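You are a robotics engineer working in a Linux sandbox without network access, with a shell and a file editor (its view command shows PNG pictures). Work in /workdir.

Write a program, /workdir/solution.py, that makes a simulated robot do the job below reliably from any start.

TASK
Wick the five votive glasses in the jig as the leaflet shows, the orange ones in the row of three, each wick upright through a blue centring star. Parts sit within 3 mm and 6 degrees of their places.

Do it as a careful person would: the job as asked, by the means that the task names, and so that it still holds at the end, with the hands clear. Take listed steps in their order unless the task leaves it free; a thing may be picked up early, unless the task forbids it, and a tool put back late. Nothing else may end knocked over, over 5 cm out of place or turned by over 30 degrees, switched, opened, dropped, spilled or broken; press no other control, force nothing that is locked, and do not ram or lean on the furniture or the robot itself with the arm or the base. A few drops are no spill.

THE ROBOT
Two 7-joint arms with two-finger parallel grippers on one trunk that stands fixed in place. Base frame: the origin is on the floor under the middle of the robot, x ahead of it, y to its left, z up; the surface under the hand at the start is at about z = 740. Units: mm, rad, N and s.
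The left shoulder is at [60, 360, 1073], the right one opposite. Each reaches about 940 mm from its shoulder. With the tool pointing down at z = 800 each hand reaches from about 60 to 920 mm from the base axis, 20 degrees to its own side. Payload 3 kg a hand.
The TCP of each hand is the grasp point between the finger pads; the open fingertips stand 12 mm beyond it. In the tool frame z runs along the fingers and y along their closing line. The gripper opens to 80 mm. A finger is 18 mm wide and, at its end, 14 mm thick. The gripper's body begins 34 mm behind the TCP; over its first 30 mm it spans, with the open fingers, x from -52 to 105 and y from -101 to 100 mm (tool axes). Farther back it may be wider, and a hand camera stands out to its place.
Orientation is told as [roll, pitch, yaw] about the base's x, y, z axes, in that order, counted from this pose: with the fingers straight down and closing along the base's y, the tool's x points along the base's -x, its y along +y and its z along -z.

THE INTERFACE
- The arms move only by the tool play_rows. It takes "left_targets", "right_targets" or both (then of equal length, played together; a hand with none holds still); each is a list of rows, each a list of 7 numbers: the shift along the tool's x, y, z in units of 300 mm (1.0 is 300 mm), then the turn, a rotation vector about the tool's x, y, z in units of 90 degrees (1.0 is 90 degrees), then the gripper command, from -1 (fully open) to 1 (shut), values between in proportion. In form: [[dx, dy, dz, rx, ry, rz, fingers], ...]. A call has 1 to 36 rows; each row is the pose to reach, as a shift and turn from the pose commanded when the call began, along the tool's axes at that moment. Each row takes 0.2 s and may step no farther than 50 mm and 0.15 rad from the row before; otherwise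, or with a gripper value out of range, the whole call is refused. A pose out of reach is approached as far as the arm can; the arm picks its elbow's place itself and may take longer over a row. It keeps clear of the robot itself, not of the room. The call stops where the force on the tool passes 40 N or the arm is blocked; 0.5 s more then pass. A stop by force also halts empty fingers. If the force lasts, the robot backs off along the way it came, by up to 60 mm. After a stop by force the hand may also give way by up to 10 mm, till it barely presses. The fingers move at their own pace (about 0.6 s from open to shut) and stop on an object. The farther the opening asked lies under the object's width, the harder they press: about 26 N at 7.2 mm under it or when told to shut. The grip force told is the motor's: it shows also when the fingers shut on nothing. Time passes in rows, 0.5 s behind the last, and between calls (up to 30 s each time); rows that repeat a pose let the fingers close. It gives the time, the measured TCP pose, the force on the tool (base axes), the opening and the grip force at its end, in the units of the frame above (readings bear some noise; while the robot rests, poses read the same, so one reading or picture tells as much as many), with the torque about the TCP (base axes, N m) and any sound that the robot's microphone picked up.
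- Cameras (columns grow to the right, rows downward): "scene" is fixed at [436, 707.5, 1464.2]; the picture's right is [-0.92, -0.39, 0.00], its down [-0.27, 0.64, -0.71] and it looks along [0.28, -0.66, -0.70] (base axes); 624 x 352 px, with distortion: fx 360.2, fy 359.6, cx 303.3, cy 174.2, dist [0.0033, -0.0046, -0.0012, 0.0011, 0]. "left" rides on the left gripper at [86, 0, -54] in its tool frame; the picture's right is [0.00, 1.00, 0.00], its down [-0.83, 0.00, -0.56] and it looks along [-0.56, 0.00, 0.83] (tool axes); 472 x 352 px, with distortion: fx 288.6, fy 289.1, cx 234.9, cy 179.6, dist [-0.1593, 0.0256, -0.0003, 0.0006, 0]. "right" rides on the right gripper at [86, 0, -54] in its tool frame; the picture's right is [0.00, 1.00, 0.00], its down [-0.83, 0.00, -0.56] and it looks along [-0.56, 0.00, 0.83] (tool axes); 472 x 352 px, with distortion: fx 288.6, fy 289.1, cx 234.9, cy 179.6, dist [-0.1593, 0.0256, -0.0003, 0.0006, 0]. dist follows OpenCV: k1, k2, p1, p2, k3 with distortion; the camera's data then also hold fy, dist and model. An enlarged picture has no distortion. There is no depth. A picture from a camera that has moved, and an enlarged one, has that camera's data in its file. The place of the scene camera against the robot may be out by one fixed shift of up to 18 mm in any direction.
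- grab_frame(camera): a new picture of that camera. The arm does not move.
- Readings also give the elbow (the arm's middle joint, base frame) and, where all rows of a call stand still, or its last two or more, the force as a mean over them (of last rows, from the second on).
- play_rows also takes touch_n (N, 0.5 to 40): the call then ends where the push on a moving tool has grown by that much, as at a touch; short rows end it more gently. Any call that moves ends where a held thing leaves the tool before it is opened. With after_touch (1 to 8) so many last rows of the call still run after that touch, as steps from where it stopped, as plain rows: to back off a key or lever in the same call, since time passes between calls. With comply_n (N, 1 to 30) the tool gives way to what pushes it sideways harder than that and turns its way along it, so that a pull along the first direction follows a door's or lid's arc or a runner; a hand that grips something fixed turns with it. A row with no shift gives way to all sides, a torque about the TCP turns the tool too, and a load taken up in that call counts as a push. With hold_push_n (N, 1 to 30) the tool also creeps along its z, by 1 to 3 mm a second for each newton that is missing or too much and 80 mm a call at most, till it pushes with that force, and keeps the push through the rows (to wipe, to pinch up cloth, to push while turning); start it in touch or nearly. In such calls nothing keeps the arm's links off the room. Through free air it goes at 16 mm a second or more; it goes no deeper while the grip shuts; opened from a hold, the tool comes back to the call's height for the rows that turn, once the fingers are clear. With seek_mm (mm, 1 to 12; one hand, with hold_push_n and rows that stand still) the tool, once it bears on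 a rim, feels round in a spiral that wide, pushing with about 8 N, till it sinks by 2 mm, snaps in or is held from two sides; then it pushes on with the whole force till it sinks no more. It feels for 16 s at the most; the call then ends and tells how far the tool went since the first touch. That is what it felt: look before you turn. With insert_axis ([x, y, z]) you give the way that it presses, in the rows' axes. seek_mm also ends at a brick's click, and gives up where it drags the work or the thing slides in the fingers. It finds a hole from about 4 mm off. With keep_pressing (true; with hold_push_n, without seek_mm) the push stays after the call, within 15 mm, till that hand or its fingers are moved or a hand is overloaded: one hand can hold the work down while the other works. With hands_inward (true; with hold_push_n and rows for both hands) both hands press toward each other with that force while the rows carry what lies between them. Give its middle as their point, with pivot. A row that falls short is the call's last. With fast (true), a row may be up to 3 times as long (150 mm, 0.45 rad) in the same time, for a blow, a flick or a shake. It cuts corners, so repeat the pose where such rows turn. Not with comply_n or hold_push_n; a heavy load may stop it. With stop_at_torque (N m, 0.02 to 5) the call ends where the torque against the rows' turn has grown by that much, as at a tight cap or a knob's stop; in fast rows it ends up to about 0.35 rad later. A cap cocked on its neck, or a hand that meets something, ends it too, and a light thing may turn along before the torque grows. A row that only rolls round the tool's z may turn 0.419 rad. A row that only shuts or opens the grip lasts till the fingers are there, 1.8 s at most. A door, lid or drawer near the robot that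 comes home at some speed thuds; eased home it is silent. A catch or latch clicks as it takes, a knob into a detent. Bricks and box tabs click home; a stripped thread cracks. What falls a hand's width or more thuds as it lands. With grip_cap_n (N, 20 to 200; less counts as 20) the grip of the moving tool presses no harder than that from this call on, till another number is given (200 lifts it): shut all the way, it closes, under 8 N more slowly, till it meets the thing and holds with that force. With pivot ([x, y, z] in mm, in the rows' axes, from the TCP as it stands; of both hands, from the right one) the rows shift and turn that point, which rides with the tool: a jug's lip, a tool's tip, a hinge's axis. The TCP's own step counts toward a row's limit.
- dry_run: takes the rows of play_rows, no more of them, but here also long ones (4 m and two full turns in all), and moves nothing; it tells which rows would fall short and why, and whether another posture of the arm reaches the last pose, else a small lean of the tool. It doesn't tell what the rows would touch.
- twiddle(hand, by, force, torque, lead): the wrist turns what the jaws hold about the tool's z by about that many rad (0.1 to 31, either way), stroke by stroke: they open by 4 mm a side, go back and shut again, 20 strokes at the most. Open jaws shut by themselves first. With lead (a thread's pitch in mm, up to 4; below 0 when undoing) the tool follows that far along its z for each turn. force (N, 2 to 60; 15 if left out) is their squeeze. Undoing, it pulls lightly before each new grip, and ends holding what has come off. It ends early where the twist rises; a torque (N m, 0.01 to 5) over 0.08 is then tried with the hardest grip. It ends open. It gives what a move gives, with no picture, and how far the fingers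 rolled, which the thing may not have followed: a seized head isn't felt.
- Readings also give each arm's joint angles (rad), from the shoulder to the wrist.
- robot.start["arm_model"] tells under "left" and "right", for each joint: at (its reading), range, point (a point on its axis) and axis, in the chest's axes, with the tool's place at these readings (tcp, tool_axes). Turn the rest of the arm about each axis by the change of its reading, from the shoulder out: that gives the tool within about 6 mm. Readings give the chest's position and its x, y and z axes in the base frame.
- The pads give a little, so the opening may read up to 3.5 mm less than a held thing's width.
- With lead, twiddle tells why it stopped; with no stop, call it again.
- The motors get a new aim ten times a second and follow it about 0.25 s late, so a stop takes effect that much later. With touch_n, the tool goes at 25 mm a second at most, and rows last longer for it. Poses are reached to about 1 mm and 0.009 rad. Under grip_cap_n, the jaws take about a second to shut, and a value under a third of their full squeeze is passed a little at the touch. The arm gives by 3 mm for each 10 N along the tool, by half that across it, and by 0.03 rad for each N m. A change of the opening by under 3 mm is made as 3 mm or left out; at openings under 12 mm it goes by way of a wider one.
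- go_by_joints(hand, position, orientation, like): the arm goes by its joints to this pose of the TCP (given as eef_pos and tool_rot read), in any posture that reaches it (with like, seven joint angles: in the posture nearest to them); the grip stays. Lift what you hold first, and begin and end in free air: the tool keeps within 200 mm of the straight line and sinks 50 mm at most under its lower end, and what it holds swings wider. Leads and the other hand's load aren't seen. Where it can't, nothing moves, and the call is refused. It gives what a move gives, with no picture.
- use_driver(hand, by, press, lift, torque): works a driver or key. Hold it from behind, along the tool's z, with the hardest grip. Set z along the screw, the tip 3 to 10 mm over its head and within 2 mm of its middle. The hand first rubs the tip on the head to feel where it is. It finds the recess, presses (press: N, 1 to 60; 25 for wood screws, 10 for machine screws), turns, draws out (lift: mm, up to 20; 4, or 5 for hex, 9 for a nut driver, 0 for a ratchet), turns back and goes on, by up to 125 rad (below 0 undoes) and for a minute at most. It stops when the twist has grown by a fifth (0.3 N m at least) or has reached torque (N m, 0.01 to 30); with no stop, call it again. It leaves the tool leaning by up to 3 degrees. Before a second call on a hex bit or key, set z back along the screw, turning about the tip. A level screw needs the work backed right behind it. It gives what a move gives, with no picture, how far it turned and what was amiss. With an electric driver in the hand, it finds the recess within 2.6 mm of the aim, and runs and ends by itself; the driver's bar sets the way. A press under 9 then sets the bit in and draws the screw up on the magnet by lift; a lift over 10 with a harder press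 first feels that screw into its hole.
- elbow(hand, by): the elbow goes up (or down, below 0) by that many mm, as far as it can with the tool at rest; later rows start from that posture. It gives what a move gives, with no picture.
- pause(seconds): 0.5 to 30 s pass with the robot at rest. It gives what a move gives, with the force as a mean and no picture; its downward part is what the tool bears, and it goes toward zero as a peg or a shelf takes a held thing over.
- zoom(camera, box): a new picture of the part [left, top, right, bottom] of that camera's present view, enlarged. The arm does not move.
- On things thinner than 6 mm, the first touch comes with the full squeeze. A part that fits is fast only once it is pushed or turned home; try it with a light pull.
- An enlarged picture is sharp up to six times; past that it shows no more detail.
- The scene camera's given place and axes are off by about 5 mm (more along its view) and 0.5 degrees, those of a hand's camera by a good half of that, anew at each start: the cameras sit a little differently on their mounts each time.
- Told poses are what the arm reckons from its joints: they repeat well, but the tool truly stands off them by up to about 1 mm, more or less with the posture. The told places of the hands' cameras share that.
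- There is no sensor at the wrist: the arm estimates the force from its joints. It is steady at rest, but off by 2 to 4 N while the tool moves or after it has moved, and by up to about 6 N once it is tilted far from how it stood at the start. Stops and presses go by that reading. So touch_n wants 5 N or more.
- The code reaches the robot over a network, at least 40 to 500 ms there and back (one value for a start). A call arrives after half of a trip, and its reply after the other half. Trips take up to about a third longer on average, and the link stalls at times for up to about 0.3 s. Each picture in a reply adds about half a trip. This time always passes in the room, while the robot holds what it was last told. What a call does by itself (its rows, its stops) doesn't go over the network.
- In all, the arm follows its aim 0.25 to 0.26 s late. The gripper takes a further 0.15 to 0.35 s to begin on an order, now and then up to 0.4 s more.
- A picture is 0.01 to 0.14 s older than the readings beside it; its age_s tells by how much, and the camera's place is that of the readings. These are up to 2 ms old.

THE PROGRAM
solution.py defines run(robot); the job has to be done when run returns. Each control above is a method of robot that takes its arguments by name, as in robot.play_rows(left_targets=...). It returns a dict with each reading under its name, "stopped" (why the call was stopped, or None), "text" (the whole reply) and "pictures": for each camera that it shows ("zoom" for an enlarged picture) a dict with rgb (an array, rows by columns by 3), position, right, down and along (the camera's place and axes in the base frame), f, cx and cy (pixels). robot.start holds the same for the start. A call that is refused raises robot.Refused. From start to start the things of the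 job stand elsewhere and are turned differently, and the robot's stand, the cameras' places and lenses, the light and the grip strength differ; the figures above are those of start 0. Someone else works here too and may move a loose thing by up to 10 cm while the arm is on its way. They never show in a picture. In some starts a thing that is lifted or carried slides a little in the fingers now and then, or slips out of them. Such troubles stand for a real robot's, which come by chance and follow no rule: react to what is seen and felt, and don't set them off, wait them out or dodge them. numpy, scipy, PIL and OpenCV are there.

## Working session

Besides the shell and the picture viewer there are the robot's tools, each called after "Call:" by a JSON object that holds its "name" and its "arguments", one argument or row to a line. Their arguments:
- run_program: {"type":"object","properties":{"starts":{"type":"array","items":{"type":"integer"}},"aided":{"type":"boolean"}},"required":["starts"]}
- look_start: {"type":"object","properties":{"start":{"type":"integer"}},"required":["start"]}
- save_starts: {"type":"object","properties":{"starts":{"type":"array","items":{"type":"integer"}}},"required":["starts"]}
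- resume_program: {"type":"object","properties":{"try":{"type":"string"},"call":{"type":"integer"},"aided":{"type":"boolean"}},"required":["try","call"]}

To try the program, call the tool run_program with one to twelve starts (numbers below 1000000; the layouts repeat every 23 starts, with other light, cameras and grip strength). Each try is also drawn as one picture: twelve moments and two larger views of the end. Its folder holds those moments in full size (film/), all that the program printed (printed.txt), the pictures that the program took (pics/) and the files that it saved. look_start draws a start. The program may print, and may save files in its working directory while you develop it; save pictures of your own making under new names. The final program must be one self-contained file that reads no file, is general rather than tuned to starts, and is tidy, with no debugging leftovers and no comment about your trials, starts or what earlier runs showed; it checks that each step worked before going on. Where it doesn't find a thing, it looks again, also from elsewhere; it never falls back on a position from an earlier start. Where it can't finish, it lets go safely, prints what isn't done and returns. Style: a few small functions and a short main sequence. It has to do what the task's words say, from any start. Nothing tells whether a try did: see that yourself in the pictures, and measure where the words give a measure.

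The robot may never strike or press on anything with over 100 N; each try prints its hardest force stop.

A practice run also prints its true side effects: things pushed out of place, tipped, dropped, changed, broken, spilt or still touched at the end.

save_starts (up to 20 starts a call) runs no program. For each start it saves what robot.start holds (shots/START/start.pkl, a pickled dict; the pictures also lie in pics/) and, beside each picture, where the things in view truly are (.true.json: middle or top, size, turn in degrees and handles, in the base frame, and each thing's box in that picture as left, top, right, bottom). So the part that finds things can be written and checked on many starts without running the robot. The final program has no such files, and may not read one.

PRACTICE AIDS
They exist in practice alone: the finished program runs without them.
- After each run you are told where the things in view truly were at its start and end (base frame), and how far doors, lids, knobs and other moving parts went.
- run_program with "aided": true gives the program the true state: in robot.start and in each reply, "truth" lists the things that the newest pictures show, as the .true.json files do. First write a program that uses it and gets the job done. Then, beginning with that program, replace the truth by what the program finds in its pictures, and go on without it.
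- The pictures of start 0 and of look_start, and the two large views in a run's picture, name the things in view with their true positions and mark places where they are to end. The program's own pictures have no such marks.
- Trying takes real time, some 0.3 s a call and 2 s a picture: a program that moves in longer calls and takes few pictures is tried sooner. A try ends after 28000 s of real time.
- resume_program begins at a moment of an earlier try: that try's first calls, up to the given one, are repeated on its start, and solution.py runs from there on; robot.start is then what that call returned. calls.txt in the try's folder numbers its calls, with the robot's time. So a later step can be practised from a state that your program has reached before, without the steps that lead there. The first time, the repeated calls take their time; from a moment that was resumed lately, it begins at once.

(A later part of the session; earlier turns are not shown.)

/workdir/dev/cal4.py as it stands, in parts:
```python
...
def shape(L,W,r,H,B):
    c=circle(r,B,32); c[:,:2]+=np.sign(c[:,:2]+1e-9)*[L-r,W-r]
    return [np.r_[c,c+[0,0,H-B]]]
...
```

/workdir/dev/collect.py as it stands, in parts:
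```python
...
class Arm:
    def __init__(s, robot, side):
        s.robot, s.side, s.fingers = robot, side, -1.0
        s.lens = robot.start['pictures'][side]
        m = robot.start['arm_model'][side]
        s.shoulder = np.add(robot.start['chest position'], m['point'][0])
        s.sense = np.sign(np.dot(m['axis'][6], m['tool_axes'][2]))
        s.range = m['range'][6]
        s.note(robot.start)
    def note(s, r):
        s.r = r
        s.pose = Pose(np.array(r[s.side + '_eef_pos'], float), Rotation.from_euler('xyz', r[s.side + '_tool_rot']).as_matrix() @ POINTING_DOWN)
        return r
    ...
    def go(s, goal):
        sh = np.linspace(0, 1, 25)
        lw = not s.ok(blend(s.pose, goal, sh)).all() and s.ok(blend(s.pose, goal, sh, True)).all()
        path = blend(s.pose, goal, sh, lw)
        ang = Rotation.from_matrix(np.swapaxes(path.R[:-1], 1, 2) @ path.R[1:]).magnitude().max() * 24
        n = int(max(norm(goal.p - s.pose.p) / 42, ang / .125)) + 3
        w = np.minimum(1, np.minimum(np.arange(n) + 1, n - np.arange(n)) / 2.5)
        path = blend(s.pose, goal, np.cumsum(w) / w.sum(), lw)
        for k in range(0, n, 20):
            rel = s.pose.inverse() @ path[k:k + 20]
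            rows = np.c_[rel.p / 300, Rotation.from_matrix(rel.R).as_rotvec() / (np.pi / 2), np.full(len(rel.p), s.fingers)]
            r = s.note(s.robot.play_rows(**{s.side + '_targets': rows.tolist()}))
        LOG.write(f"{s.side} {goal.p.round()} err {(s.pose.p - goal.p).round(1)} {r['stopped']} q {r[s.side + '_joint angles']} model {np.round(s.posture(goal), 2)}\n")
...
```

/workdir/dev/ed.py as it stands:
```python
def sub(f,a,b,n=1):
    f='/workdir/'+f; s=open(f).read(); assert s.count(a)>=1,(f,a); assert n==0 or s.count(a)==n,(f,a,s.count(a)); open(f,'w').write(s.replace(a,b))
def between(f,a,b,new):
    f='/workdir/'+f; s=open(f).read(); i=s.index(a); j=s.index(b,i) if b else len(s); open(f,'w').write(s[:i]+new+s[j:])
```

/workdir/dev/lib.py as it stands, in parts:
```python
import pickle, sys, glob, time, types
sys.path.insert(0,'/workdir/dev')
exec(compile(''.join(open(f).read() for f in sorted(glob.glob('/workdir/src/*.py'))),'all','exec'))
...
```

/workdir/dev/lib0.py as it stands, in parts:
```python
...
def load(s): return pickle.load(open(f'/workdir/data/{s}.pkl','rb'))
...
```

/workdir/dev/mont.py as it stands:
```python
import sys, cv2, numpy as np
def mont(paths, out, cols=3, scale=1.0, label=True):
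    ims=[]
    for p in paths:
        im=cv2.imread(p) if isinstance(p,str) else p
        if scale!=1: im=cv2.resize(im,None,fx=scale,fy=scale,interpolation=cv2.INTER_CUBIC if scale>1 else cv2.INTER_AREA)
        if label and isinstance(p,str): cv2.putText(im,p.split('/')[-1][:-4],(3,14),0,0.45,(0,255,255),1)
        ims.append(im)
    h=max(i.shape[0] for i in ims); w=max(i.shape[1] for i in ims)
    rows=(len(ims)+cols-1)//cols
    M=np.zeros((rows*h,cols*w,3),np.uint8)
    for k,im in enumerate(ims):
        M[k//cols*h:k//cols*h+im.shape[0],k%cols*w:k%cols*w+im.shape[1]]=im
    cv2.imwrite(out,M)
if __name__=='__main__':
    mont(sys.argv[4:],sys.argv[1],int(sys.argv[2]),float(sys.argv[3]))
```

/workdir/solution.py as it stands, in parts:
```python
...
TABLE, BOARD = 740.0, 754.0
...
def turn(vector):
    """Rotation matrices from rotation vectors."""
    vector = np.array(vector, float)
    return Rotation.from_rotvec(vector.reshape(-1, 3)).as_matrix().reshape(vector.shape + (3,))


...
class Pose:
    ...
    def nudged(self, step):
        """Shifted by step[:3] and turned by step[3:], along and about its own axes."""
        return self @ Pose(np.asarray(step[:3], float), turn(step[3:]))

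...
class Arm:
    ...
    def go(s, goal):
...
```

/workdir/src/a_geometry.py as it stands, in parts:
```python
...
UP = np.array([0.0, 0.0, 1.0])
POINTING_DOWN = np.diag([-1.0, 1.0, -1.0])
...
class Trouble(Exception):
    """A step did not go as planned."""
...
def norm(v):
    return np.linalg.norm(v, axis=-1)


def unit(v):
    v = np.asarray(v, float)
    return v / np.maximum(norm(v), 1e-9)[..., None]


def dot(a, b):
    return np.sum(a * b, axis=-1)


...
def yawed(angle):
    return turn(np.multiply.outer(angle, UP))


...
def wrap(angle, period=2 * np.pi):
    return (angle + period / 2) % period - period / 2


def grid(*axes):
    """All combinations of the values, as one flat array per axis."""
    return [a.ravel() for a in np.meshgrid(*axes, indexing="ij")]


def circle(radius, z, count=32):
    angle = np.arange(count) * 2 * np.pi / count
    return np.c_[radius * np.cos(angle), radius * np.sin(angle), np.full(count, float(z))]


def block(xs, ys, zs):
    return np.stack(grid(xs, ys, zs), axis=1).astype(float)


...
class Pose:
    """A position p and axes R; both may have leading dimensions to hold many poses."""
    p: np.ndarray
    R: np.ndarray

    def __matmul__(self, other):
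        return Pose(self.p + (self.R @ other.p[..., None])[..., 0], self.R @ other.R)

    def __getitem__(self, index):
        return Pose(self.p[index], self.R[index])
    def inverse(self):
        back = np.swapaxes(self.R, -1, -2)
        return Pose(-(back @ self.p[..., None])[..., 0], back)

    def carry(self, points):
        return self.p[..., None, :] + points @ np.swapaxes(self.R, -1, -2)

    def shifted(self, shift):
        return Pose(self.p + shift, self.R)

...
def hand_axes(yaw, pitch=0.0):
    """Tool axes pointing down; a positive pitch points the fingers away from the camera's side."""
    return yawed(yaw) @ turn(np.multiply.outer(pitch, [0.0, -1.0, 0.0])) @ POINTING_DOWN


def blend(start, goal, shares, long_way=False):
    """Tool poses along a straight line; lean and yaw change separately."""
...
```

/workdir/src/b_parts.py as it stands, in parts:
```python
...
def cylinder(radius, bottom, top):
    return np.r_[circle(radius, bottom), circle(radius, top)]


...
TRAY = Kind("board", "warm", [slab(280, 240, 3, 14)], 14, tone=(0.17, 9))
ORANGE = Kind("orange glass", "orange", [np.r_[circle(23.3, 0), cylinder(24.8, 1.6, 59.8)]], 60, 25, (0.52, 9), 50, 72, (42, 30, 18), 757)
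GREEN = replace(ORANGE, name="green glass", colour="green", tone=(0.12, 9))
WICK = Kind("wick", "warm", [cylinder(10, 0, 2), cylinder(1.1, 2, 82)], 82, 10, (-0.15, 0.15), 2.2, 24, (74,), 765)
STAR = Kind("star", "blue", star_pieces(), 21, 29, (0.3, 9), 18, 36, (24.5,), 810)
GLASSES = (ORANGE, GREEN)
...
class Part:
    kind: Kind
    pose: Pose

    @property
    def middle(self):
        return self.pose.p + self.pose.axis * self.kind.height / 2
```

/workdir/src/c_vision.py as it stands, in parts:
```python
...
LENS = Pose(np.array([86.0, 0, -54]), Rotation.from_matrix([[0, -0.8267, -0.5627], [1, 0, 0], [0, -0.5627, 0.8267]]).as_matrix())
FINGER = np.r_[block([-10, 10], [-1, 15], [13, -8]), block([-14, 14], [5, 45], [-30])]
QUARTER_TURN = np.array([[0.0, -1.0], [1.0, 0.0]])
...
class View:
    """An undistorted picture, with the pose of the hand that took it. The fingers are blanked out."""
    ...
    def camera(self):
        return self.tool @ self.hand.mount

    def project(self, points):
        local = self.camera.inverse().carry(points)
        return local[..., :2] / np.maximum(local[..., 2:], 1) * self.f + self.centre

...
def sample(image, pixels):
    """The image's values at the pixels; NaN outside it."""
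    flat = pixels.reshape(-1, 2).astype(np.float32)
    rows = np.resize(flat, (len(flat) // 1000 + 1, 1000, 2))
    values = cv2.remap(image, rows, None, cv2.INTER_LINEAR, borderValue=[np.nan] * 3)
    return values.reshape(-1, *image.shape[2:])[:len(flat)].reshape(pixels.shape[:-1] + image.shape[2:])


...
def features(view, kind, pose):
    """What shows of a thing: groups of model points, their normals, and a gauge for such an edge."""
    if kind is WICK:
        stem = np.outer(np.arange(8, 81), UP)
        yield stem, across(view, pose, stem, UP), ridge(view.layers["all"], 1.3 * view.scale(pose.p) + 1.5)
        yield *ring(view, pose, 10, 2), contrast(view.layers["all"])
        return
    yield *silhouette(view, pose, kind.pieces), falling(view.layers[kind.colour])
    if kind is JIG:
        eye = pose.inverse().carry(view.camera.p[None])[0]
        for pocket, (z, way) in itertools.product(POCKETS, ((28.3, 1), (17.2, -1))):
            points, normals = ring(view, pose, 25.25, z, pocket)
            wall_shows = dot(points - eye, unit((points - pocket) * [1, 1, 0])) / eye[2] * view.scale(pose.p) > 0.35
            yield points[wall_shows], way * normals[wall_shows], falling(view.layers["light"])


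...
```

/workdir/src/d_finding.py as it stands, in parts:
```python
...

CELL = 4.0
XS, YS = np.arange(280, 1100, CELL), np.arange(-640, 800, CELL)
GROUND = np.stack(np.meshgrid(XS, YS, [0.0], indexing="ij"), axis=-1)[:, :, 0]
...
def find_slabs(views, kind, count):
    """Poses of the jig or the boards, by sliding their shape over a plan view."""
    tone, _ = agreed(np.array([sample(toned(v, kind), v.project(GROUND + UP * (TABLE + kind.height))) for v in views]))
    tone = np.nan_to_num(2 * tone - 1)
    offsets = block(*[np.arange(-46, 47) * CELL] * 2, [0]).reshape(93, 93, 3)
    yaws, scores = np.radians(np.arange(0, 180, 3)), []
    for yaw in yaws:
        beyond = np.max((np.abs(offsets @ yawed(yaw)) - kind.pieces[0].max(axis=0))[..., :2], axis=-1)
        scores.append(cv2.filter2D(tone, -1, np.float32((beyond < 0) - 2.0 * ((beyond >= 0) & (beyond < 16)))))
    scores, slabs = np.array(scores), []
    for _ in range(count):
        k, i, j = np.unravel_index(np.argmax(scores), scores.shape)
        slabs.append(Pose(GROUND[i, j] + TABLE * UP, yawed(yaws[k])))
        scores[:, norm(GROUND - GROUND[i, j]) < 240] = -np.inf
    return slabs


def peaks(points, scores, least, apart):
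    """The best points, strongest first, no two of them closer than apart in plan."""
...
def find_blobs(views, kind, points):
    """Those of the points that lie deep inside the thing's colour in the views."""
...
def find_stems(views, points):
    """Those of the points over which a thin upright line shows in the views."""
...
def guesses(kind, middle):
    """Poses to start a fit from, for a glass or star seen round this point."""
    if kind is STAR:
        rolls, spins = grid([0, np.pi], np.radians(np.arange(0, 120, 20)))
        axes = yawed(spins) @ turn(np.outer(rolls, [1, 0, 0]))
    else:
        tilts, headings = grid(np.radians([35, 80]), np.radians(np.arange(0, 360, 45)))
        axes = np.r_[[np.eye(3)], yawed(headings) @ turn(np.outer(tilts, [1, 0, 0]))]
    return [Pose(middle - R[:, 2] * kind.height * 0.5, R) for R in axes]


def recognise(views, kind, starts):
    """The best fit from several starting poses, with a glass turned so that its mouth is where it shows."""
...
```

```bash
cd /workdir; cat > src/e_hand.py <<'E'


# ---------------------------------------------------------------- one arm

SHUT = 0.0


class Hand:
    """One arm with its gripper and camera."""

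    def __init__(self, robot, side):
        self.robot, self.side, self.lens = robot, side, robot.start["pictures"][side]
        model = robot.start["arm_model"][side]
        self.shoulder = np.add(robot.start["chest position"], model["point"][0])
        self.roll_sense = np.sign(np.dot(model["axis"][6], model["tool_axes"][2]))
        self.roll_range = model["range"][6]
        self.note(robot.start)
        lens_axes = Rotation.from_matrix(np.c_[self.lens["right"], self.lens["down"], self.lens["along"]])
        self.told_mount = self.mount = self.pose.inverse() @ Pose(np.array(self.lens["position"]), lens_axes.as_matrix())
        self.opening = 80.0     # as last ordered
        self.grey = 0.0         # the camera's colour cast
        self.jig = None         # where this hand sees the jig
        self.load = None        # the part that it holds, posed in the tool's frame

    def note(self, reply):
        axes = Rotation.from_euler("xyz", reply[self.side + "_tool_rot"]).as_matrix() @ POINTING_DOWN
        self.pose, self.width = Pose(np.array(reply[self.side + "_eef_pos"], float), axes), reply[self.side + "_width"]

    def posture(self, poses):
        """With the elbow up: the span from shoulder to wrist, and the wrist's twist, bend and roll."""
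        upper, fore, z = 326.6, 392.7, poses.axis
        flange = poses.p - 207 * z - self.shoulder
        forearm = flange
        for _ in range(7):
            outward = unit(forearm - dot(forearm, z)[..., None] * z)
            wrist = flange - 88 * outward
            span, level = norm(wrist), unit(wrist * [1, 1, 0])
            dip = np.arccos(np.clip((span ** 2 + fore ** 2 - upper ** 2) / (2 * span * fore), -1, 1))
            slope = (np.arcsin(wrist[..., 2] / span) - dip - 0.212)[..., None]
            forearm = np.cos(slope) * level + np.sin(slope) * UP
        twist = np.arccos(np.clip(dot(np.cross(outward, z), np.cross(UP, level)), -1, 1))
        roll = self.roll_sense * np.arctan2(dot(poses.R[..., 1], outward), -dot(poses.R[..., 0], outward))
        return span, twist, np.arccos(np.clip(dot(forearm, z), -1, 1)), wrap(roll - np.mean(self.roll_range))

    def strain(self, poses):
        """How awkward the poses are for the arm; infinite where they are out of reach."""
        span, twist, bend, roll = self.posture(poses)
        spare_roll = np.ptp(self.roll_range) / 2 - np.abs(roll)
        spares = np.array([(705 - span) / 70, (span - 280) / 60, (2.2 - twist) / 1.2, (bend - 0.25) / 0.3,
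                           (2.8 - bend) / 0.4, (spare_roll - 0.25) / 0.7])
        return np.where(spares.min(axis=0) > 0, 2 * np.sum(np.maximum(1 - spares, 0) ** 2, axis=0) + 0.03 * roll ** 2, np.inf)

    def path(self, start, goal, shares):
        """Poses on the way to the goal, rolling round the side on which the wrist has room."""
        rolls = [self.posture(blend(start, goal, np.linspace(0, 1, 25), way))[3] for way in (False, True)]
        return blend(start, goal, shares, np.abs(np.diff(rolls[0])).max() > max(np.pi, np.abs(np.diff(rolls[1])).max()))

    def play(self, path, **options):
        """Move through the poses, and tell why the arm stopped short, if it did."""
        local = self.pose.inverse() @ path
        rows = np.c_[local.p / 300, Rotation.from_matrix(local.R).as_rotvec() / (np.pi / 2),
                     np.full(len(local.p), 1 - self.opening / 40)]
        reply = self.robot.play_rows(**{self.side + "_targets": rows.tolist()}, **options)
        self.note(reply)
        return reply["stopped"]

    def glide(self, goal, step=40.0, **options):
        """Move in a straight line, starting and ending gently. Gives None, or why the arm stopped short."""
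        turns = self.path(self.pose, goal, np.linspace(0, 1, 25)).R
        angle = 24 * Rotation.from_matrix(np.swapaxes(turns[:-1], 1, 2) @ turns[1:]).magnitude().max()
        count = int(max(norm(goal.p - self.pose.p) / step, angle / 0.12)) + 3
        pace = np.minimum(np.minimum(np.arange(count) + 1, count - np.arange(count)), 2.5)
        path = self.path(self.pose, goal, np.cumsum(pace) / pace.sum())
        for first in range(0, count, 22):
            stopped = self.play(path[first:first + 22], **options)
            if stopped:
                return stopped

    def move(self, goal, step=40.0, **options):
        """Glide to the goal and make sure of having arrived."""
        stopped = self.glide(goal, step, **options)
        if stopped or norm(goal.p - self.pose.p) > 5:
            raise Trouble(f"the {self.side} hand stopped short: {stopped or 'out of reach'}")

    def settle(self, goal):
        """Take out what is left of a move's error."""
        for _ in range(2):
            if norm(goal.p - self.pose.p) > 0.5:
                self.play(goal[None])

    def grip(self, opening):
        self.opening = opening
        self.play(self.pose[None][[0] * 3])

    def picture(self, point=None, radius=None):
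        """The camera's whole view, or an enlarged one of what lies within radius of a point."""
        size = np.array(self.lens["rgb"].shape[1::-1])
        half = centre = size / 2
        if point is not None:
            x, y, depth = (self.pose @ self.told_mount).inverse().carry(point[None])[0]
            ray = np.array([x, y]) / depth
            bent = ray * np.polyval([self.lens["dist"][1], self.lens["dist"][0], 1], ray @ ray)
            half = half * np.clip(radius * self.lens["f"] / depth / half[1], 1 / 6, 1)
            centre = np.clip(bent * self.lens["f"] + [self.lens["cx"], self.lens["cy"]], half, size - half)
        box = np.round(np.r_[centre - half, centre + half]).astype(int).tolist()
        return View(self, self.robot.zoom(camera=self.side, box=box)["pictures"]["zoom"])
E
cat > src/f_planning.py <<'E'


# ---------------------------------------------------------------- planning

APPROACH = 45.0
SPINS = np.radians(np.arange(0, 360, 15))
HAND_BODY = np.r_[block([-25, -8, 8, 25], np.linspace(-100, 100, 13), [-34]),
                  block([-32, 32], np.linspace(-100, 100, 9), [-65, -100]),
                  block([-52], [-35, -12, 12, 35], [-40, -60, -80]),
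                  block([50, 72, 91], [-14, 0, 14], [-45]), block([109], [-14, 0, 14], [-69]),
                  np.concatenate([circle(50, z, 10) for z in (-130, -180, -230, -280)])]
FINGER_POINTS = np.r_[block([-9, 0, 9], [0, 7, 14], [12]), block([-10, 10], [0, 18], [-5]), block([-12, 12], [25], [-23])]


def cells(points):
    return (points[..., :2] - [XS[0], YS[0]]) / CELL


def stamp(heights, points):
    """Raise the height map under a convex thing to the thing's top."""
    cover = np.zeros(heights.shape, np.uint8)
    cv2.fillConvexPoly(cover, cv2.convexHull(np.round(cells(points)[:, ::-1]).astype(np.int32)), 1)
    heights[cover > 0] = np.maximum(heights[cover > 0], points[:, 2].max())


class Relief:
    """A height map of everything that a hand has to keep clear of."""

    def __init__(self, ground, parts=()):
        heights = ground.copy()
        for part in parts:
            for piece in [cylinder(6, 0, 82), WICK.pieces[0]] if part.kind is WICK else part.kind.pieces:
                stamp(heights, part.pose.carry(piece))
        self.widened = {margin: cv2.dilate(heights, cv2.getStructuringElement(cv2.MORPH_ELLIPSE, (2 * margin + 1,) * 2))
                        for margin in (0, 1, 3, 7)}

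    def height(self, points, margin=0):
        """The height under the points, with everything widened by so many cells."""
        index = np.clip(np.round(cells(points)).astype(int), 0, [len(XS) - 1, len(YS) - 1])
        return self.widened[margin][index[..., 0], index[..., 1]]

    def clearance(self, points, margin):
        return np.min(points[..., 2] - self.height(points, margin), axis=-1)

    def crowding(self, tools, opening):
        """The cost of having the hand at these poses; infinite where it would touch something."""
        points = tools.carry(hand_points(opening))
        tight, loose = self.clearance(points, 1), self.clearance(points, 3)
        return np.where(tight > 1, 0.3 * np.clip(6 - loose, 0, 8), np.inf)


def hand_points(opening):
    finger = FINGER_POINTS + [0, opening / 2, 0]
    return np.r_[HAND_BODY, finger, finger * [1, -1, 1]]


def effort(hand, tools, relief, opening):
    """The cost of working at these tool poses: reach, lean and nearness to other things."""
    cost = hand.strain(tools) + ((180 - tools.tilt) / 25) ** 2 + (tools.R[..., 2, 1] / 0.25) ** 2
    possible = np.isfinite(cost)
    cost[possible] += relief.crowding(tools[possible], opening)
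    return cost


def backed_off(tools, distance):
    return tools.shifted(-distance * tools.axis)


def grasps(kind):
    """Tool poses in a part's frame, by style (rows) and by spin about the part's axis (columns)."""
    steepest = {STAR: 30, WICK: 90}.get(kind, 140)
    pitch, height, back = grid(np.radians(np.arange(-steepest, steepest + 1, 10)), kind.grips, [0, 3])
    styles = backed_off(Pose(np.outer(height, UP), hand_axes(0 * pitch, pitch)), back[:, None])
    behind = -styles.inverse().carry(np.concatenate(kind.pieces))[..., 2].min(axis=1)
    styles, back = styles[behind < 31], back[behind < 31]
    return Pose(np.zeros((len(SPINS), 3)), yawed(SPINS)) @ styles[:, None], 0.2 * back


def best_grasp(hand, part, goals, goal_costs, relief):
    """The cheapest grasp with which the hand can take the part and put it at one of the goals, and its cost."""
    options, extra = grasps(part.kind)
    tools = part.pose @ options
    costs = effort(hand, tools, relief, part.kind.opening) + extra[:, None]
    costs += 0.3 * effort(hand, backed_off(tools, APPROACH), relief, part.kind.opening)
    if part.kind is not STAR:
        costs[costs > costs.min(axis=1, keepdims=True)] = np.inf
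    best = (np.inf, None)
    for index in zip(*np.unravel_index(np.argsort(costs, axis=None), costs.shape)):
        if costs[index] >= best[0]:
            break
        cost = costs[index] + np.min(effort(hand, goals @ options[index], relief, part.kind.width + 12) + goal_costs)
        best = min(best, (cost, options[index]), key=lambda b: b[0])
    return best


def viewpoints(hand, point, distance, count, relief):
    """Tool poses from which the camera sees the point from well-separated directions."""
    yaw, pitch, aside = grid(SPINS, [-0.3, -0.1, 0.1, 0.3, 0.5], [0, 0.3])
    axes = hand_axes(yaw, pitch)
    lens = hand.mount.p + (hand.mount.axis + aside[:, None] * hand.mount.R[:, 1]) * distance
    tools = Pose(point - (axes @ lens[..., None])[..., 0], axes)
    sight = unit((tools @ hand.mount).p - point)
    hidden = relief.clearance(point + sight[:, None] * np.arange(60, distance, 10)[:, None], 3) < 8
    costs = hand.strain(tools) + 3 * hidden + 3 * aside + 2 * pitch ** 2 + 10 * (sight[:, 2] - 0.85) ** 2
    costs[relief.clearance(tools.carry(hand_points(80)), 7) < 20] = np.inf
    roll, chosen = hand.posture(tools)[3], []
    for _ in range(count):
        near = sum(np.maximum(0.7 - norm(sight - sight[k]), 0) ** 2 for k in chosen)
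        far = np.abs(roll - (roll[chosen[-1]] if chosen else hand.posture(hand.pose)[3]))
        chosen.append(np.argmin(costs + 25 * near + 0.15 * far))
    if not np.isfinite(costs[chosen]).all():
        raise Trouble(f"the {hand.side} hand cannot look there")
    return [tools[k] for k in sorted(chosen, key=lambda k: abs(roll[k] - roll[chosen[0]]))]
E
python3 - <<'E'
import sys; sys.path.insert(0,'/workdir/dev')
from ed import *
between('src/c_vision.py','LENS =','FINGER =','')
sub('dev/lib.py','STARTS=','LENS=Pose(np.array([86.0, 0, -54]), Rotation.from_matrix([[0, -0.8267, -0.5627], [1, 0, 0], [0, -0.5627, 0.8267]]).as_matrix())\nSTARTS=')
sub('src/b_parts.py','(42, 30, 18), 757)','(42, 30, 18), 757.2)')
sub('src/b_parts.py','(74,), 765)','(74,), 768)')
sub('src/b_parts.py','(24.5,), 810)','(24.5,), 810.2)')
sub('src/b_parts.py','''    pose: Pose

''','''    pose: Pose
    tries: int = 0

''')
E
```

```text
(no output)
```

```bash
cd /workdir; python3 - <<'E'
import sys; sys.path.insert(0,'/workdir/dev')
from ed import *
sub('src/d_finding.py','CELL = 4.0','CELL = 3.0')
sub('src/d_finding.py','offsets = block(*[np.arange(-46, 47) * CELL] * 2, [0]).reshape(93, 93, 3)','offsets = block(*[np.arange(-67, 68) * CELL] * 2, [0]).reshape(135, 135, 3)')
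sub('src/d_finding.py','''    if kind is STAR:
        rolls''','''    if kind is WICK:
        axes = [np.eye(3)]
    elif kind is STAR:
        rolls''')
E
cat > src/g_bench.py <<'E'


# ---------------------------------------------------------------- knowing the table

SURVEY = {"left": [(620, 50, 1120, -0.35), (560, 250, 1120, -0.35), (690, 250, 1100, -0.35), (690, 480, 1100, -0.35),
                   (560, 500, 1120, -0.35)],
          "right": [(560, -250, 1100, -0.35), (690, -250, 1080, -0.35), (720, -300, 990, 0.1), (720, -130, 990, 0.1),
                    (620, -30, 1100, -0.35)]}
CONVINCING = 0.6


class Bench:
    """The two hands, and what they know of the table: its relief, the loose parts and what stands in each pocket."""

    def __init__(self, robot):
        self.left, self.right = self.hands = [Hand(robot, side) for side in ("left", "right")]
        self.ground = np.full(GROUND.shape[:2], TABLE + 150)
        self.far_edge = None
        self.loose = []
        self.stacks = [[None] * 3 for _ in POCKETS]

    def other(self, hand):
        return self.right if hand is self.left else self.left

    def relief(self, without=None):
        return Relief(self.ground, [part for part in sum(self.stacks, self.loose) if part and part is not without])

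    def forget(self, part):
        self.loose = [other for other in self.loose if other is not part]
        self.stacks = [[None if other is part else other for other in stack] for stack in self.stacks]

    def travel(self, hand, goal):
        """Up, across and down to the goal, no higher than the things on the way make necessary."""
        points = hand_points(hand.opening)
        if hand.load:
            points = np.r_[points, hand.load.pose.carry(np.concatenate(hand.load.kind.pieces))]
        way = hand.path(hand.pose, goal, np.linspace(0, 1, 60))
        lack = 12 - self.relief().clearance(way.carry(points), 7)
        cruise = np.max(way.p[:, 2] + lack, where=lack > 0, initial=TABLE)
        for pose in (hand.pose, goal):
            if cruise > pose.p[2]:
                hand.move(pose.shifted((cruise - pose.p[2]) * UP))
        hand.move(goal)

    def park(self, hand):
        rest = Pose(np.array([430, np.copysign(400, hand.shoulder[1]), 1080]), hand_axes(0.0))
        if norm(hand.pose.p - rest.p) > 10:
            self.travel(hand, rest)

    def visit(self, hand, poses):
        """Take the hand to each of the poses in turn, with the other one out of the way."""
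        self.park(self.other(hand))
        if hand.opening < 80 and not hand.load:
            self.travel(hand, hand.pose.shifted(UP))
            hand.opening = 80
        for pose in poses:
            self.travel(hand, pose)
            yield

    def look(self, hand, point, radius, count, distance=230):
        """Enlarged views of a place from several sides."""
        poses = viewpoints(hand, point, distance, count, self.relief())
        return [hand.picture(point, radius) for _ in self.visit(hand, poses)]

    def survey(self):
        """Look over the whole table with both hands, and find the jig, the boards and all loose parts."""
        views = []
        for hand in self.hands:
            poses = [Pose(np.array(place[:3], float), hand_axes(0.0, place[3])) for place in SURVEY[hand.side]]
            own = [hand.picture() for _ in self.visit(hand, poses)]
            hand.grey = table_colour(own)
            views += own
        jig = find_slabs(views, JIG, 1)[0]
        for hand in self.hands[::-1]:
            self.calibrate(hand, jig, [view for view in views if view.hand is hand])
        boards = [fit(views, TRAY, board, (10, 5, 2), ON_THE_LEVEL)[0] for board in find_slabs(views, TRAY, 2)]
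        self.map_ground(sorted(boards, key=lambda board: board.p[1]))
        self.loose = [part for kind in (*GLASSES, WICK, STAR) for part in self.find_loose(views, kind)]

    def calibrate(self, hand, jig, views):
        """Fit the jig's place and the camera's mount together, from views all round the jig."""
        if not hand.jig or fit(views, JIG, hand.jig, (1.5,), ON_THE_LEVEL[:0])[1] < CONVINCING:
            views = views + self.look(hand, jig.p + 30 * UP, 175, 4, 330)
        jig, _ = fit(views, JIG, jig, (12, 6, 3), ON_THE_LEVEL)
        jig, _ = max((fit(views, JIG, jig.nudged([0, 0, 0, 0, 0, half]), (4, 2), ON_THE_LEVEL) for half in (0, np.pi)),
                     key=lambda found: found[1])
        hand.jig, quality = fit(views, JIG, jig, (8, 5, 3, 2, 1.5, 1.5), ON_THE_LEVEL, calibrate=not hand.jig)
        if quality < CONVINCING:
            hand.jig, hand.mount = None, hand.told_mount
            raise Trouble("the jig was not recognised")

    def map_ground(self, boards):
        """The table with the jig and the boards on it, and the leaflet and the tub that stand behind the boards."""
        self.far_edge = boards[0].p[0] + 140
        behind, y = GROUND[..., 0] - self.far_edge, GROUND[..., 1]
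        self.ground = TABLE + np.maximum(np.maximum(behind - 8, 0) / 0.56, 115 * ((behind > 12) & (y > boards[1].p[1] - 70)))
        for kind, pose in ((TRAY, boards[0]), (TRAY, boards[1]), (JIG, self.left.jig)):
            stamp(self.ground, pose.carry(kind.pieces[0]))

    def find_loose(self, views, kind):
        """The parts of a kind that the views show, other than those known to be in a pocket."""
        xs, ys = np.arange(340, self.far_edge + 10, 4), np.arange(-480, 700, 4)
        if kind is WICK:
            spots = find_stems([view for view in views if view.hand is self.right], block(xs, ys, [752]))
            spots = [spot + (Relief(self.ground).height(spot) - 752 + 40) * UP for spot in spots[:12]]
        else:
            spots = find_blobs(views, kind, block(xs, ys, TABLE + kind.height / 2 + np.arange(-4, 35, 7)))
        placed = [part for part in sum(self.stacks, []) if part and part.kind is kind]
        found = []
        for spot in spots:
            if all(norm((part.middle - spot)[:2]) > 25 for part in placed):
                pose, quality = recognise(showing(views, spot), kind, guesses(kind, spot))
                found.append((quality, Part(kind, pose if quality > 0.4 else guesses(kind, spot)[0])))
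        found.sort(key=lambda entry: -entry[0])
        return [part for _, part in found[:(POCKET_COLOURS.count(kind) or len(POCKETS)) - len(placed)]]

    def locate(self, hand, part):
        """Measure a loose part's pose from close by."""
        kind, around = part.kind, np.arange(-24, 25, 3)
        views = self.look(hand, part.middle, 45 if kind is STAR else 62, 3)
        if kind is WICK:
            spots = [spot + 41 * UP for spot in find_stems(views, part.pose.p + block(around, around, [0]))]
        else:
            spots = find_blobs(views, kind, part.middle + block(around, around, [-8, 0, 8]))
        pose, quality = recognise(views, kind, [part.pose] + sum((guesses(kind, spot) for spot in spots[:1]), []))
        if quality < CONVINCING:
            raise Trouble(f"the {kind.name} is not where it was seen")
        part.pose = pose

    def inspect(self, hand, slot, count):
        """See what stands in a pocket, up to the given layer. Gives the place of each layer."""
        pocket = hand.jig.carry(POCKETS)[slot] * [1, 1, 0]
        views = self.look(hand, pocket + UP * (775, 805, 810)[count - 1], 66, 2)
        jig, _ = fit(views, JIG, hand.jig, (4, 2, 1), ON_THE_LEVEL[:2])
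        axis, places = jig.carry(POCKETS)[slot] * [1, 1, 0], []
        for layer, kind in enumerate((POCKET_COLOURS[slot], WICK, STAR)[:count]):
            places.append(Pose(axis + kind.seat * UP, jig.R))
            pose, quality = recognise(views, kind, [places[-1]])
            self.stacks[slot][layer] = Part(kind, pose) if quality > CONVINCING else None
            if layer == 0 and quality > CONVINCING:
                axis = pose.p * [1, 1, 0]
        return places


def table_colour(views):
    """The colour cast of a camera, from the bare grey strip of table in front of the boards."""
    strip = block(np.arange(370, 440, 10), np.arange(-400, 600, 10), [TABLE])
    colours = np.concatenate([sample(view.raw, view.project(strip)) for view in views])
    return np.nanmedian(colours - colours[:, 1:2], axis=0)


def showing(views, point):
    return [view for view in views if np.isfinite(sample(view.raw, view.project(point[None]))).all()] or views
E
cat > src/h_job.py <<'E'


# ---------------------------------------------------------------- handling parts

TOUCH = 9.0


def spun(pose, kind):
    """All the poses in which a part counts as standing at this one."""
    spins = THIRDS if kind is STAR else SPINS
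    return pose @ Pose(np.zeros((len(spins), 3)), yawed(spins))


def free_spots(relief, count):
    """Clear places on the front of the table, which both hands reach."""
    spots = block(np.arange(440, 560, 20), np.arange(-120, 260, 20), [TABLE])
    room = ndimage.distance_transform_edt(relief.widened[0] <= TABLE) * CELL
    room = room[tuple(np.round(cells(spots)).astype(int).T)]
    scores = np.minimum(room, 130) - 0.1 * norm(spots - [520, 40, TABLE])
    return np.array(peaks(spots, np.where(room > 50, scores, 0), 0, 70)[:count])


def standing(relief):
    """Poses in which a part can be stood aside."""
    spots = free_spots(relief, 6)
    return Pose(np.repeat(spots, len(SPINS), axis=0), np.tile(yawed(SPINS), (len(spots), 1, 1)))


def lying(relief):
    """Poses in which a glass can be laid aside, with its mouth to the left or right, where it is easy to take."""
    spots = free_spots(relief, 2)
    spot, heading, spin = grid(np.arange(len(spots)), np.radians([-30, 0, 30, 150, 180, 210]), SPINS)
    axes = yawed(heading) @ turn([np.pi / 2, 0, 0]) @ yawed(spin)
    return Pose(spots[spot] + 25 * UP - 30 * axes[..., 2], axes)


def plan(bench, part, placer, place):
    """The best next move for a part: to its place, or else aside, upright if that can be done.
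    Gives the hand, the grasp and the poses at which the part may be put down."""
    relief, hands = bench.relief(without=part), (placer, bench.other(placer))
    choices = [(placer, spun(place, part.kind))] if place and part.pose.tilt < 35 else []
    choices += [(hand, standing(relief)) for hand in hands]
    choices += [(hand, lying(relief)) for hand in hands if part.kind in GLASSES]
    for hand, goals in choices:
        cost, grasp = best_grasp(hand, part, goals, 0, relief)
        if np.isfinite(cost):
            return hand, grasp, goals
    raise Trouble(f"no hand can take the {part.kind.name}")


def check_load(hand):
    """Measure how the held part sits between the fingers."""
    part, tool = hand.load, hand.pose
    pose = tool @ part.pose
    freedom = np.r_[np.c_[tool.R.T[[0, 2]], np.zeros((2, 3))], np.c_[np.zeros((2, 3)), [tool.R[:, 1], pose.axis]]]
    view = hand.picture(pose.p + pose.axis * part.kind.height / 2, 62)
    starts = [pose] + [tool.nudged([0, 0, 0, 0, angle, 0]) @ part.pose for angle in (-0.25, 0.25)]
    fits = [fit([view], part.kind, start, (8, 4, 2, 1, 1), freedom[:3 + (part.kind is STAR)]) for start in starts]
    pose, quality = max(fits, key=lambda found: found[1])
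    if quality < 0.45:
        raise Trouble(f"the {part.kind.name} is not seen in the hand")
    part.pose = tool.inverse() @ pose


def pick(bench, hand, part, grasp):
    kind, tool = part.kind, part.pose @ grasp
    hand.opening = kind.opening
    bench.travel(hand, backed_off(tool, APPROACH))
    if fit([hand.picture(part.middle, 62)], kind, part.pose, (2, 1.5), ANYHOW[:0])[1] < 0.3:
        raise Trouble(f"the {kind.name} has been moved")
    hand.move(tool, touch_n=TOUCH)
    hand.settle(tool)
    hand.grip(SHUT)
    if abs(hand.width - kind.width + 1.5) > 4:
        raise Trouble(f"the fingers missed the {kind.name}")
    bench.forget(part)
    hand.load = Part(kind, grasp.inverse(), part.tries)


def put(bench, hand, goals):
    """Carry the held part to the handiest of the goals, lower it until it bears, and let go."""
    part, relief = hand.load, bench.relief()
    opening = part.kind.width + 12
    goal = goals[np.argmin(effort(hand, goals @ part.pose.inverse(), relief, opening))]
    hover = 12 - relief.clearance(goal.carry(np.concatenate(part.kind.pieces)), 1)
    bench.travel(hand, (goal @ part.pose.inverse()).shifted(hover * UP))
    check_load(hand)
    tool = goal @ part.pose.inverse()
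    hand.move(tool.shifted(hover * UP))
    hand.settle(tool.shifted(hover * UP))
    hand.glide(tool.shifted(-UP), 3, touch_n=TOUCH)
    if hand.pose.p[2] > tool.p[2] + 3:
        raise Trouble(f"the {part.kind.name} did not go down all the way")
    hand.grip(opening)
    hand.load, part.pose = None, goal
    bench.loose.append(part)


def shift(bench, part, placer, place=None):
    """Move a part one step: to its place if that can be done at once, else aside."""
    part.tries += 1
    measured_by, (hand, grasp, goals) = None, plan(bench, part, placer, place)
    for _ in bench.hands:
        if hand is not measured_by:
            bench.locate(hand, part)
            measured_by, (hand, grasp, goals) = hand, plan(bench, part, placer, place)
    pick(bench, hand, part, grasp)
    put(bench, hand, goals)


def recover(bench):
    """After a mishap: set down what is still held, open the hands, and find everything again."""
    for hand in bench.hands:
        if hand.load:
            try:
                bench.travel(hand, hand.pose.shifted(UP))
                check_load(hand)
                put(bench, hand, standing(bench.relief()))
            except Trouble:
                hand.load = None
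        if hand.opening == SHUT:
            hand.grip(hand.width + 14)
    bench.survey()


# ---------------------------------------------------------------- the job

def placer_for(bench, kind, slot):
    """The hand that serves a pocket: the one on the part's side of the table, unless the pocket is too far for it."""
    hand = bench.left if kind in GLASSES else bench.right
    point = hand.jig.carry(POCKETS)[slot] * [1, 1, 0] + (kind.seat + kind.grips[0]) * UP
    axes = hand_axes(*grid(SPINS, np.radians([-20, -10, 0, 10, 20])))
    return hand if hand.strain(Pose(point + 0 * axes[..., 0], axes)).min() < 1.5 else bench.other(hand)


def seated(part, place):
    if part is None:
        return False
    offset, spin = part.pose.p - place.p, np.arctan2(*(place.R.T @ part.pose.R)[1::-1, 0])
    aligned = part.kind is not STAR or abs(np.degrees(wrap(spin, THIRDS[1]))) < 4.5
    return aligned and norm(offset[:2]) < 2 and abs(offset[2]) < 2.5 and part.pose.tilt < 4


def advance(bench, slot, count):
    """Inspect a pocket and make one move toward having its first layers right. True if they already are."""
    kinds = (POCKET_COLOURS[slot], WICK, STAR)
    hand = placer_for(bench, kinds[count - 1], slot)
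    places = bench.inspect(hand, slot, count)
    stack = bench.stacks[slot]
    bench.loose = [part for part in bench.loose if norm((part.pose.p - places[0].p)[:2]) > 8]
    layer = next((layer for layer in range(count) if not seated(stack[layer], places[layer])), None)
    if layer is None:
        return True
    above = [part for part in stack[layer + 1:] if part]
    spare = [part for part in bench.loose if part.kind is kinds[layer]]
    if above:
        shift(bench, above[-1], hand)
    elif stack[layer] or spare:
        shift(bench, stack[layer] or min(spare, key=lambda part: part.pose.tilt + 0.1 * part.pose.p[0]), hand, places[layer])
    else:
        raise Trouble(f"no {kinds[layer].name} was found")
    return False


def build(bench, slot, count):
    """Work on a pocket until its first layers are seen to be right."""
    for _ in range(7):
        try:
            if advance(bench, slot, count):
                return True
        except Trouble as trouble:
            print(trouble)
            recover(bench)
    return False


def run(robot):
    bench = Bench(robot)
    bench.survey()
    for count in (1, 2, 3):
        for slot in range(len(POCKETS)):
            build(bench, slot, count)
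    for hand in bench.hands:
        bench.park(hand)
E
cat > dev/wrap.py <<'E'


# ==== development wrapper
import pickle as _pk, time as _time, traceback as _tb
np.set_printoptions(precision=2, suppress=True, linewidth=220)
_LOG = None; _VIEWS = []; _EV = []; _TRUTH = []; _N = [0]; _T = [0]
def _log(*a):
    _LOG.write(f'[{_N[0]} {_T[0]:.0f}s] ' + ' '.join(str(x) for x in a) + '\n'); _LOG.flush()
def _ps(p):
    return f'{np.round(p.p,1)} ax{np.round(p.axis,3)*100} yaw{np.degrees(np.arctan2(p.R[1,0],p.R[0,0])):.1f}'
class _Spy:
    def __init__(s, r): s.r = r; s.start = r.start; s.Refused = r.Refused
    def __getattr__(s, n):
        def f(**k):
            o = getattr(s.r, n)(**k); _N[0] += 1; _T[0] = o.get('t', _T[0])
            if n == 'zoom': _TRUTH.append(o.get('truth'))
            else:
                side = k.get('hand') or ('left' if 'left_targets' in k else 'right')
                opt = {a: b for a, b in k.items() if 'targets' not in a}
                if side + '_eef_pos' in o:
                    _log('   .', n[:4], side[0], len(k.get(side + '_targets', [])), o[side + '_eef_pos'], np.degrees(o[side + '_tool_rot']).round(0), 'w', o[side + '_width'], 'F', o[side + '_ft_force'], 'q', np.round(o[side + '_joint angles'], 1), opt or '', ('STOP ' + str(o['stopped'])) if o['stopped'] else '')
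                ex = [l for l in o['text'].split('\n') if not any(l.startswith(x) for x in ('t:', 'left_', 'right_', 'chest', 'truth')) and l.strip()]
                if any(w in o['text'].lower() for w in ('sound', 'heard', 'thud', 'click', 'short')): _log('   text:', ex)
            return o
        return f
_vi = View.__init__
def _vinit(self, hand, picture):
    _vi(self, hand, picture); self.id = len(_VIEWS)
    _VIEWS.append(dict(side=hand.side, p=hand.pose.p, R=hand.pose.R, width=hand.width, f=picture['f'], cx=picture['cx'], cy=picture['cy'], png=cv2.imencode('.png', picture['rgb'])[1], call=_N[0], truth=_TRUTH[-1] if _TRUTH else None))
View.__init__ = _vinit
_depth = [0]
def _hook(name):
    f = globals()[name]
    def g(views, kind, start, *a, **k):
        _depth[0] += 1
        try: o = f(views, kind, start, *a, **k)
        finally: _depth[0] -= 1
        if not _depth[0]:
            first = start[0] if isinstance(start, list) else start
            _EV.append(dict(fn=name, views=[v.id for v in views], kind=kind.name, p0=first.p, R0=first.R, p=o[0].p, R=o[0].R, q=o[1], call=_N[0]))
            _log(f'  {name}#{len(_EV)-1}', kind.name, 'v', [v.id for v in views], _ps(o[0]), 'd', np.round(o[0].p - first.p, 1), f'q{o[1]:.2f}')
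        return o
    globals()[name] = g
_hook('fit'); _hook('recognise')
def _trace(name, show):
    f = globals()[name]
    def g(*a, **k):
        _log(name.upper(), show(*a, **k))
        try: return f(*a, **k)
        except Trouble as e: _log('!! TROUBLE in', name, e); raise
    globals()[name] = g
_trace('advance', lambda b, s, c, *a: f'slot {s} count {c}')
_trace('pick', lambda b, h, p, g: f'{h.side} {p.kind.name} {_ps(p.pose)} tool {_ps(p.pose @ g)} theta {180-g.tilt:.0f}')
_trace('put', lambda b, h, g, *a: f'{h.side} {len(g.p)} goals {_ps(g[0])}')
_trace('recover', lambda b, *a: '')
_cl = check_load
def check_load(hand, *a):
    before = hand.load.pose; o = _cl(hand, *a); after = hand.load.pose
    _log('HOLD', hand.load.kind.name, 'foot moved', np.round(after.p - before.p, 1), 'turn', np.degrees(Rotation.from_matrix(after.R @ before.R.T).as_rotvec()).round(1)); return o
_bi = Bench.__init__; _B = []
def _binit(self, robot): _bi(self, robot); _B.append(self)
Bench.__init__ = _binit
_run = run
def run(robot):
    global _LOG
    _LOG = open('log.txt', 'w'); t0 = _time.process_time()
    try: _run(_Spy(robot))
    except Exception: _log('CRASH', _tb.format_exc()); print('CRASH', _tb.format_exc()[-300:])
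    _log('END cpu', round(_time.process_time() - t0))
    _pk.dump(dict(views=_VIEWS, ev=_EV, hands={h.side: dict(grey=h.grey, mp=h.mount.p, mR=h.mount.R, tp=h.told_mount.p, tR=h.told_mount.R, jig=h.jig and (h.jig.p, h.jig.R)) for h in _B[0].hands}), open('data.pkl', 'wb'))
E
cat > dev/mk.sh <<'E'
#!/bin/sh
cd /workdir; cat src/*.py > solution.py; [ "$1" = final ] || cat dev/wrap.py $1 >> solution.py; python3 -m py_compile solution.py && wc -l solution.py
E
chmod +x dev/mk.sh; dev/mk.sh
```

```text
1069 solution.py
```

Call:
{"name": "run_program", "arguments": {
  "starts": [1],
  "aided": true
}}

```text
start 1: the program ran to its end; ended at 135 s after 83 calls; force stops 0; side effects: none; picture: runs/008_start1/film.png
truly, at the start (base frame, mm): wicking jig middle [656.0, 122.0, 755.0], turned -7.0 degrees; votive glass middle [808.0, 323.0, 784.0], turned 8.0 degrees; votive wick middle [808.0, -83.0, 792.0], turned 90.0 degrees; wick centring star middle [745.0, -43.0, 761.0], turned -115.0 degrees; votive glass middle [739.0, 451.0, 784.0], turned -166.0 degrees; votive wick middle [808.0, -129.0, 792.0], turned 90.0 degrees; wick centring star middle [653.0, -88.0, 764.0], turned 87.0 degrees; votive glass middle [654.0, 299.0, 784.0], turned -106.0 degrees; votive wick middle [808.0, -175.0, 792.0], turned 90.0 degrees; wick centring star middle [705.0, -220.0, 765.0], turned 168.0 degrees; votive glass middle [657.0, 545.0, 777.0], turned 134.0 degrees; votive wick middle [808.0, -221.0, 792.0], turned 90.0 degrees; wick centring star middle [526.0, -48.0, 750.0], turned -1.0 degrees; votive glass middle [636.0, 428.0, 784.0], turned -115.0 degrees; votive wick middle [808.0, -267.0, 792.0], turned 90.0 degrees; wick centring star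 middle [634.0, -215.0, 764.0], turned -90.0 degrees
truly, at the end (base frame, mm): wicking jig middle [656.0, 122.0, 755.0], turned -7.0 degrees; votive glass middle [808.0, 323.0, 784.0], turned 8.0 degrees; votive wick middle [808.0, -83.0, 792.0], turned 90.0 degrees; wick centring star middle [745.0, -43.0, 761.0], turned -115.0 degrees; votive glass middle [739.0, 451.0, 784.0], turned -166.0 degrees; votive wick middle [808.0, -129.0, 792.0], turned 90.0 degrees; wick centring star middle [653.0, -88.0, 764.0], turned 87.0 degrees; votive glass middle [654.0, 299.0, 784.0], turned -106.0 degrees; votive wick middle [808.0, -175.0, 792.0], turned 90.0 degrees; wick centring star middle [705.0, -220.0, 765.0], turned 168.0 degrees; votive glass middle [657.0, 545.0, 777.0], turned 134.0 degrees; votive wick middle [808.0, -221.0, 792.0], turned 90.0 degrees; wick centring star middle [526.0, -48.0, 750.0], turned -1.0 degrees; votive glass middle [636.0, 428.0, 784.0], turned -115.0 degrees; votive wick middle [808.0, -267.0, 792.0], turned 90.0 degrees; wick centring star middle [634.0, -215.0, 764.0], turned -90.0 degrees
the orange glass has been moved
CRASH ile "solution.py", line 526, in move
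    raise Trouble(f"the {self.side} hand stopped short: {stopped or 'out of reach'}")
<run_path>.Trouble: the right hand stopped short: stopped in row 20 (right hand): the arm was blocked (forearm on something outside); the commanded pose is now the measured one
```

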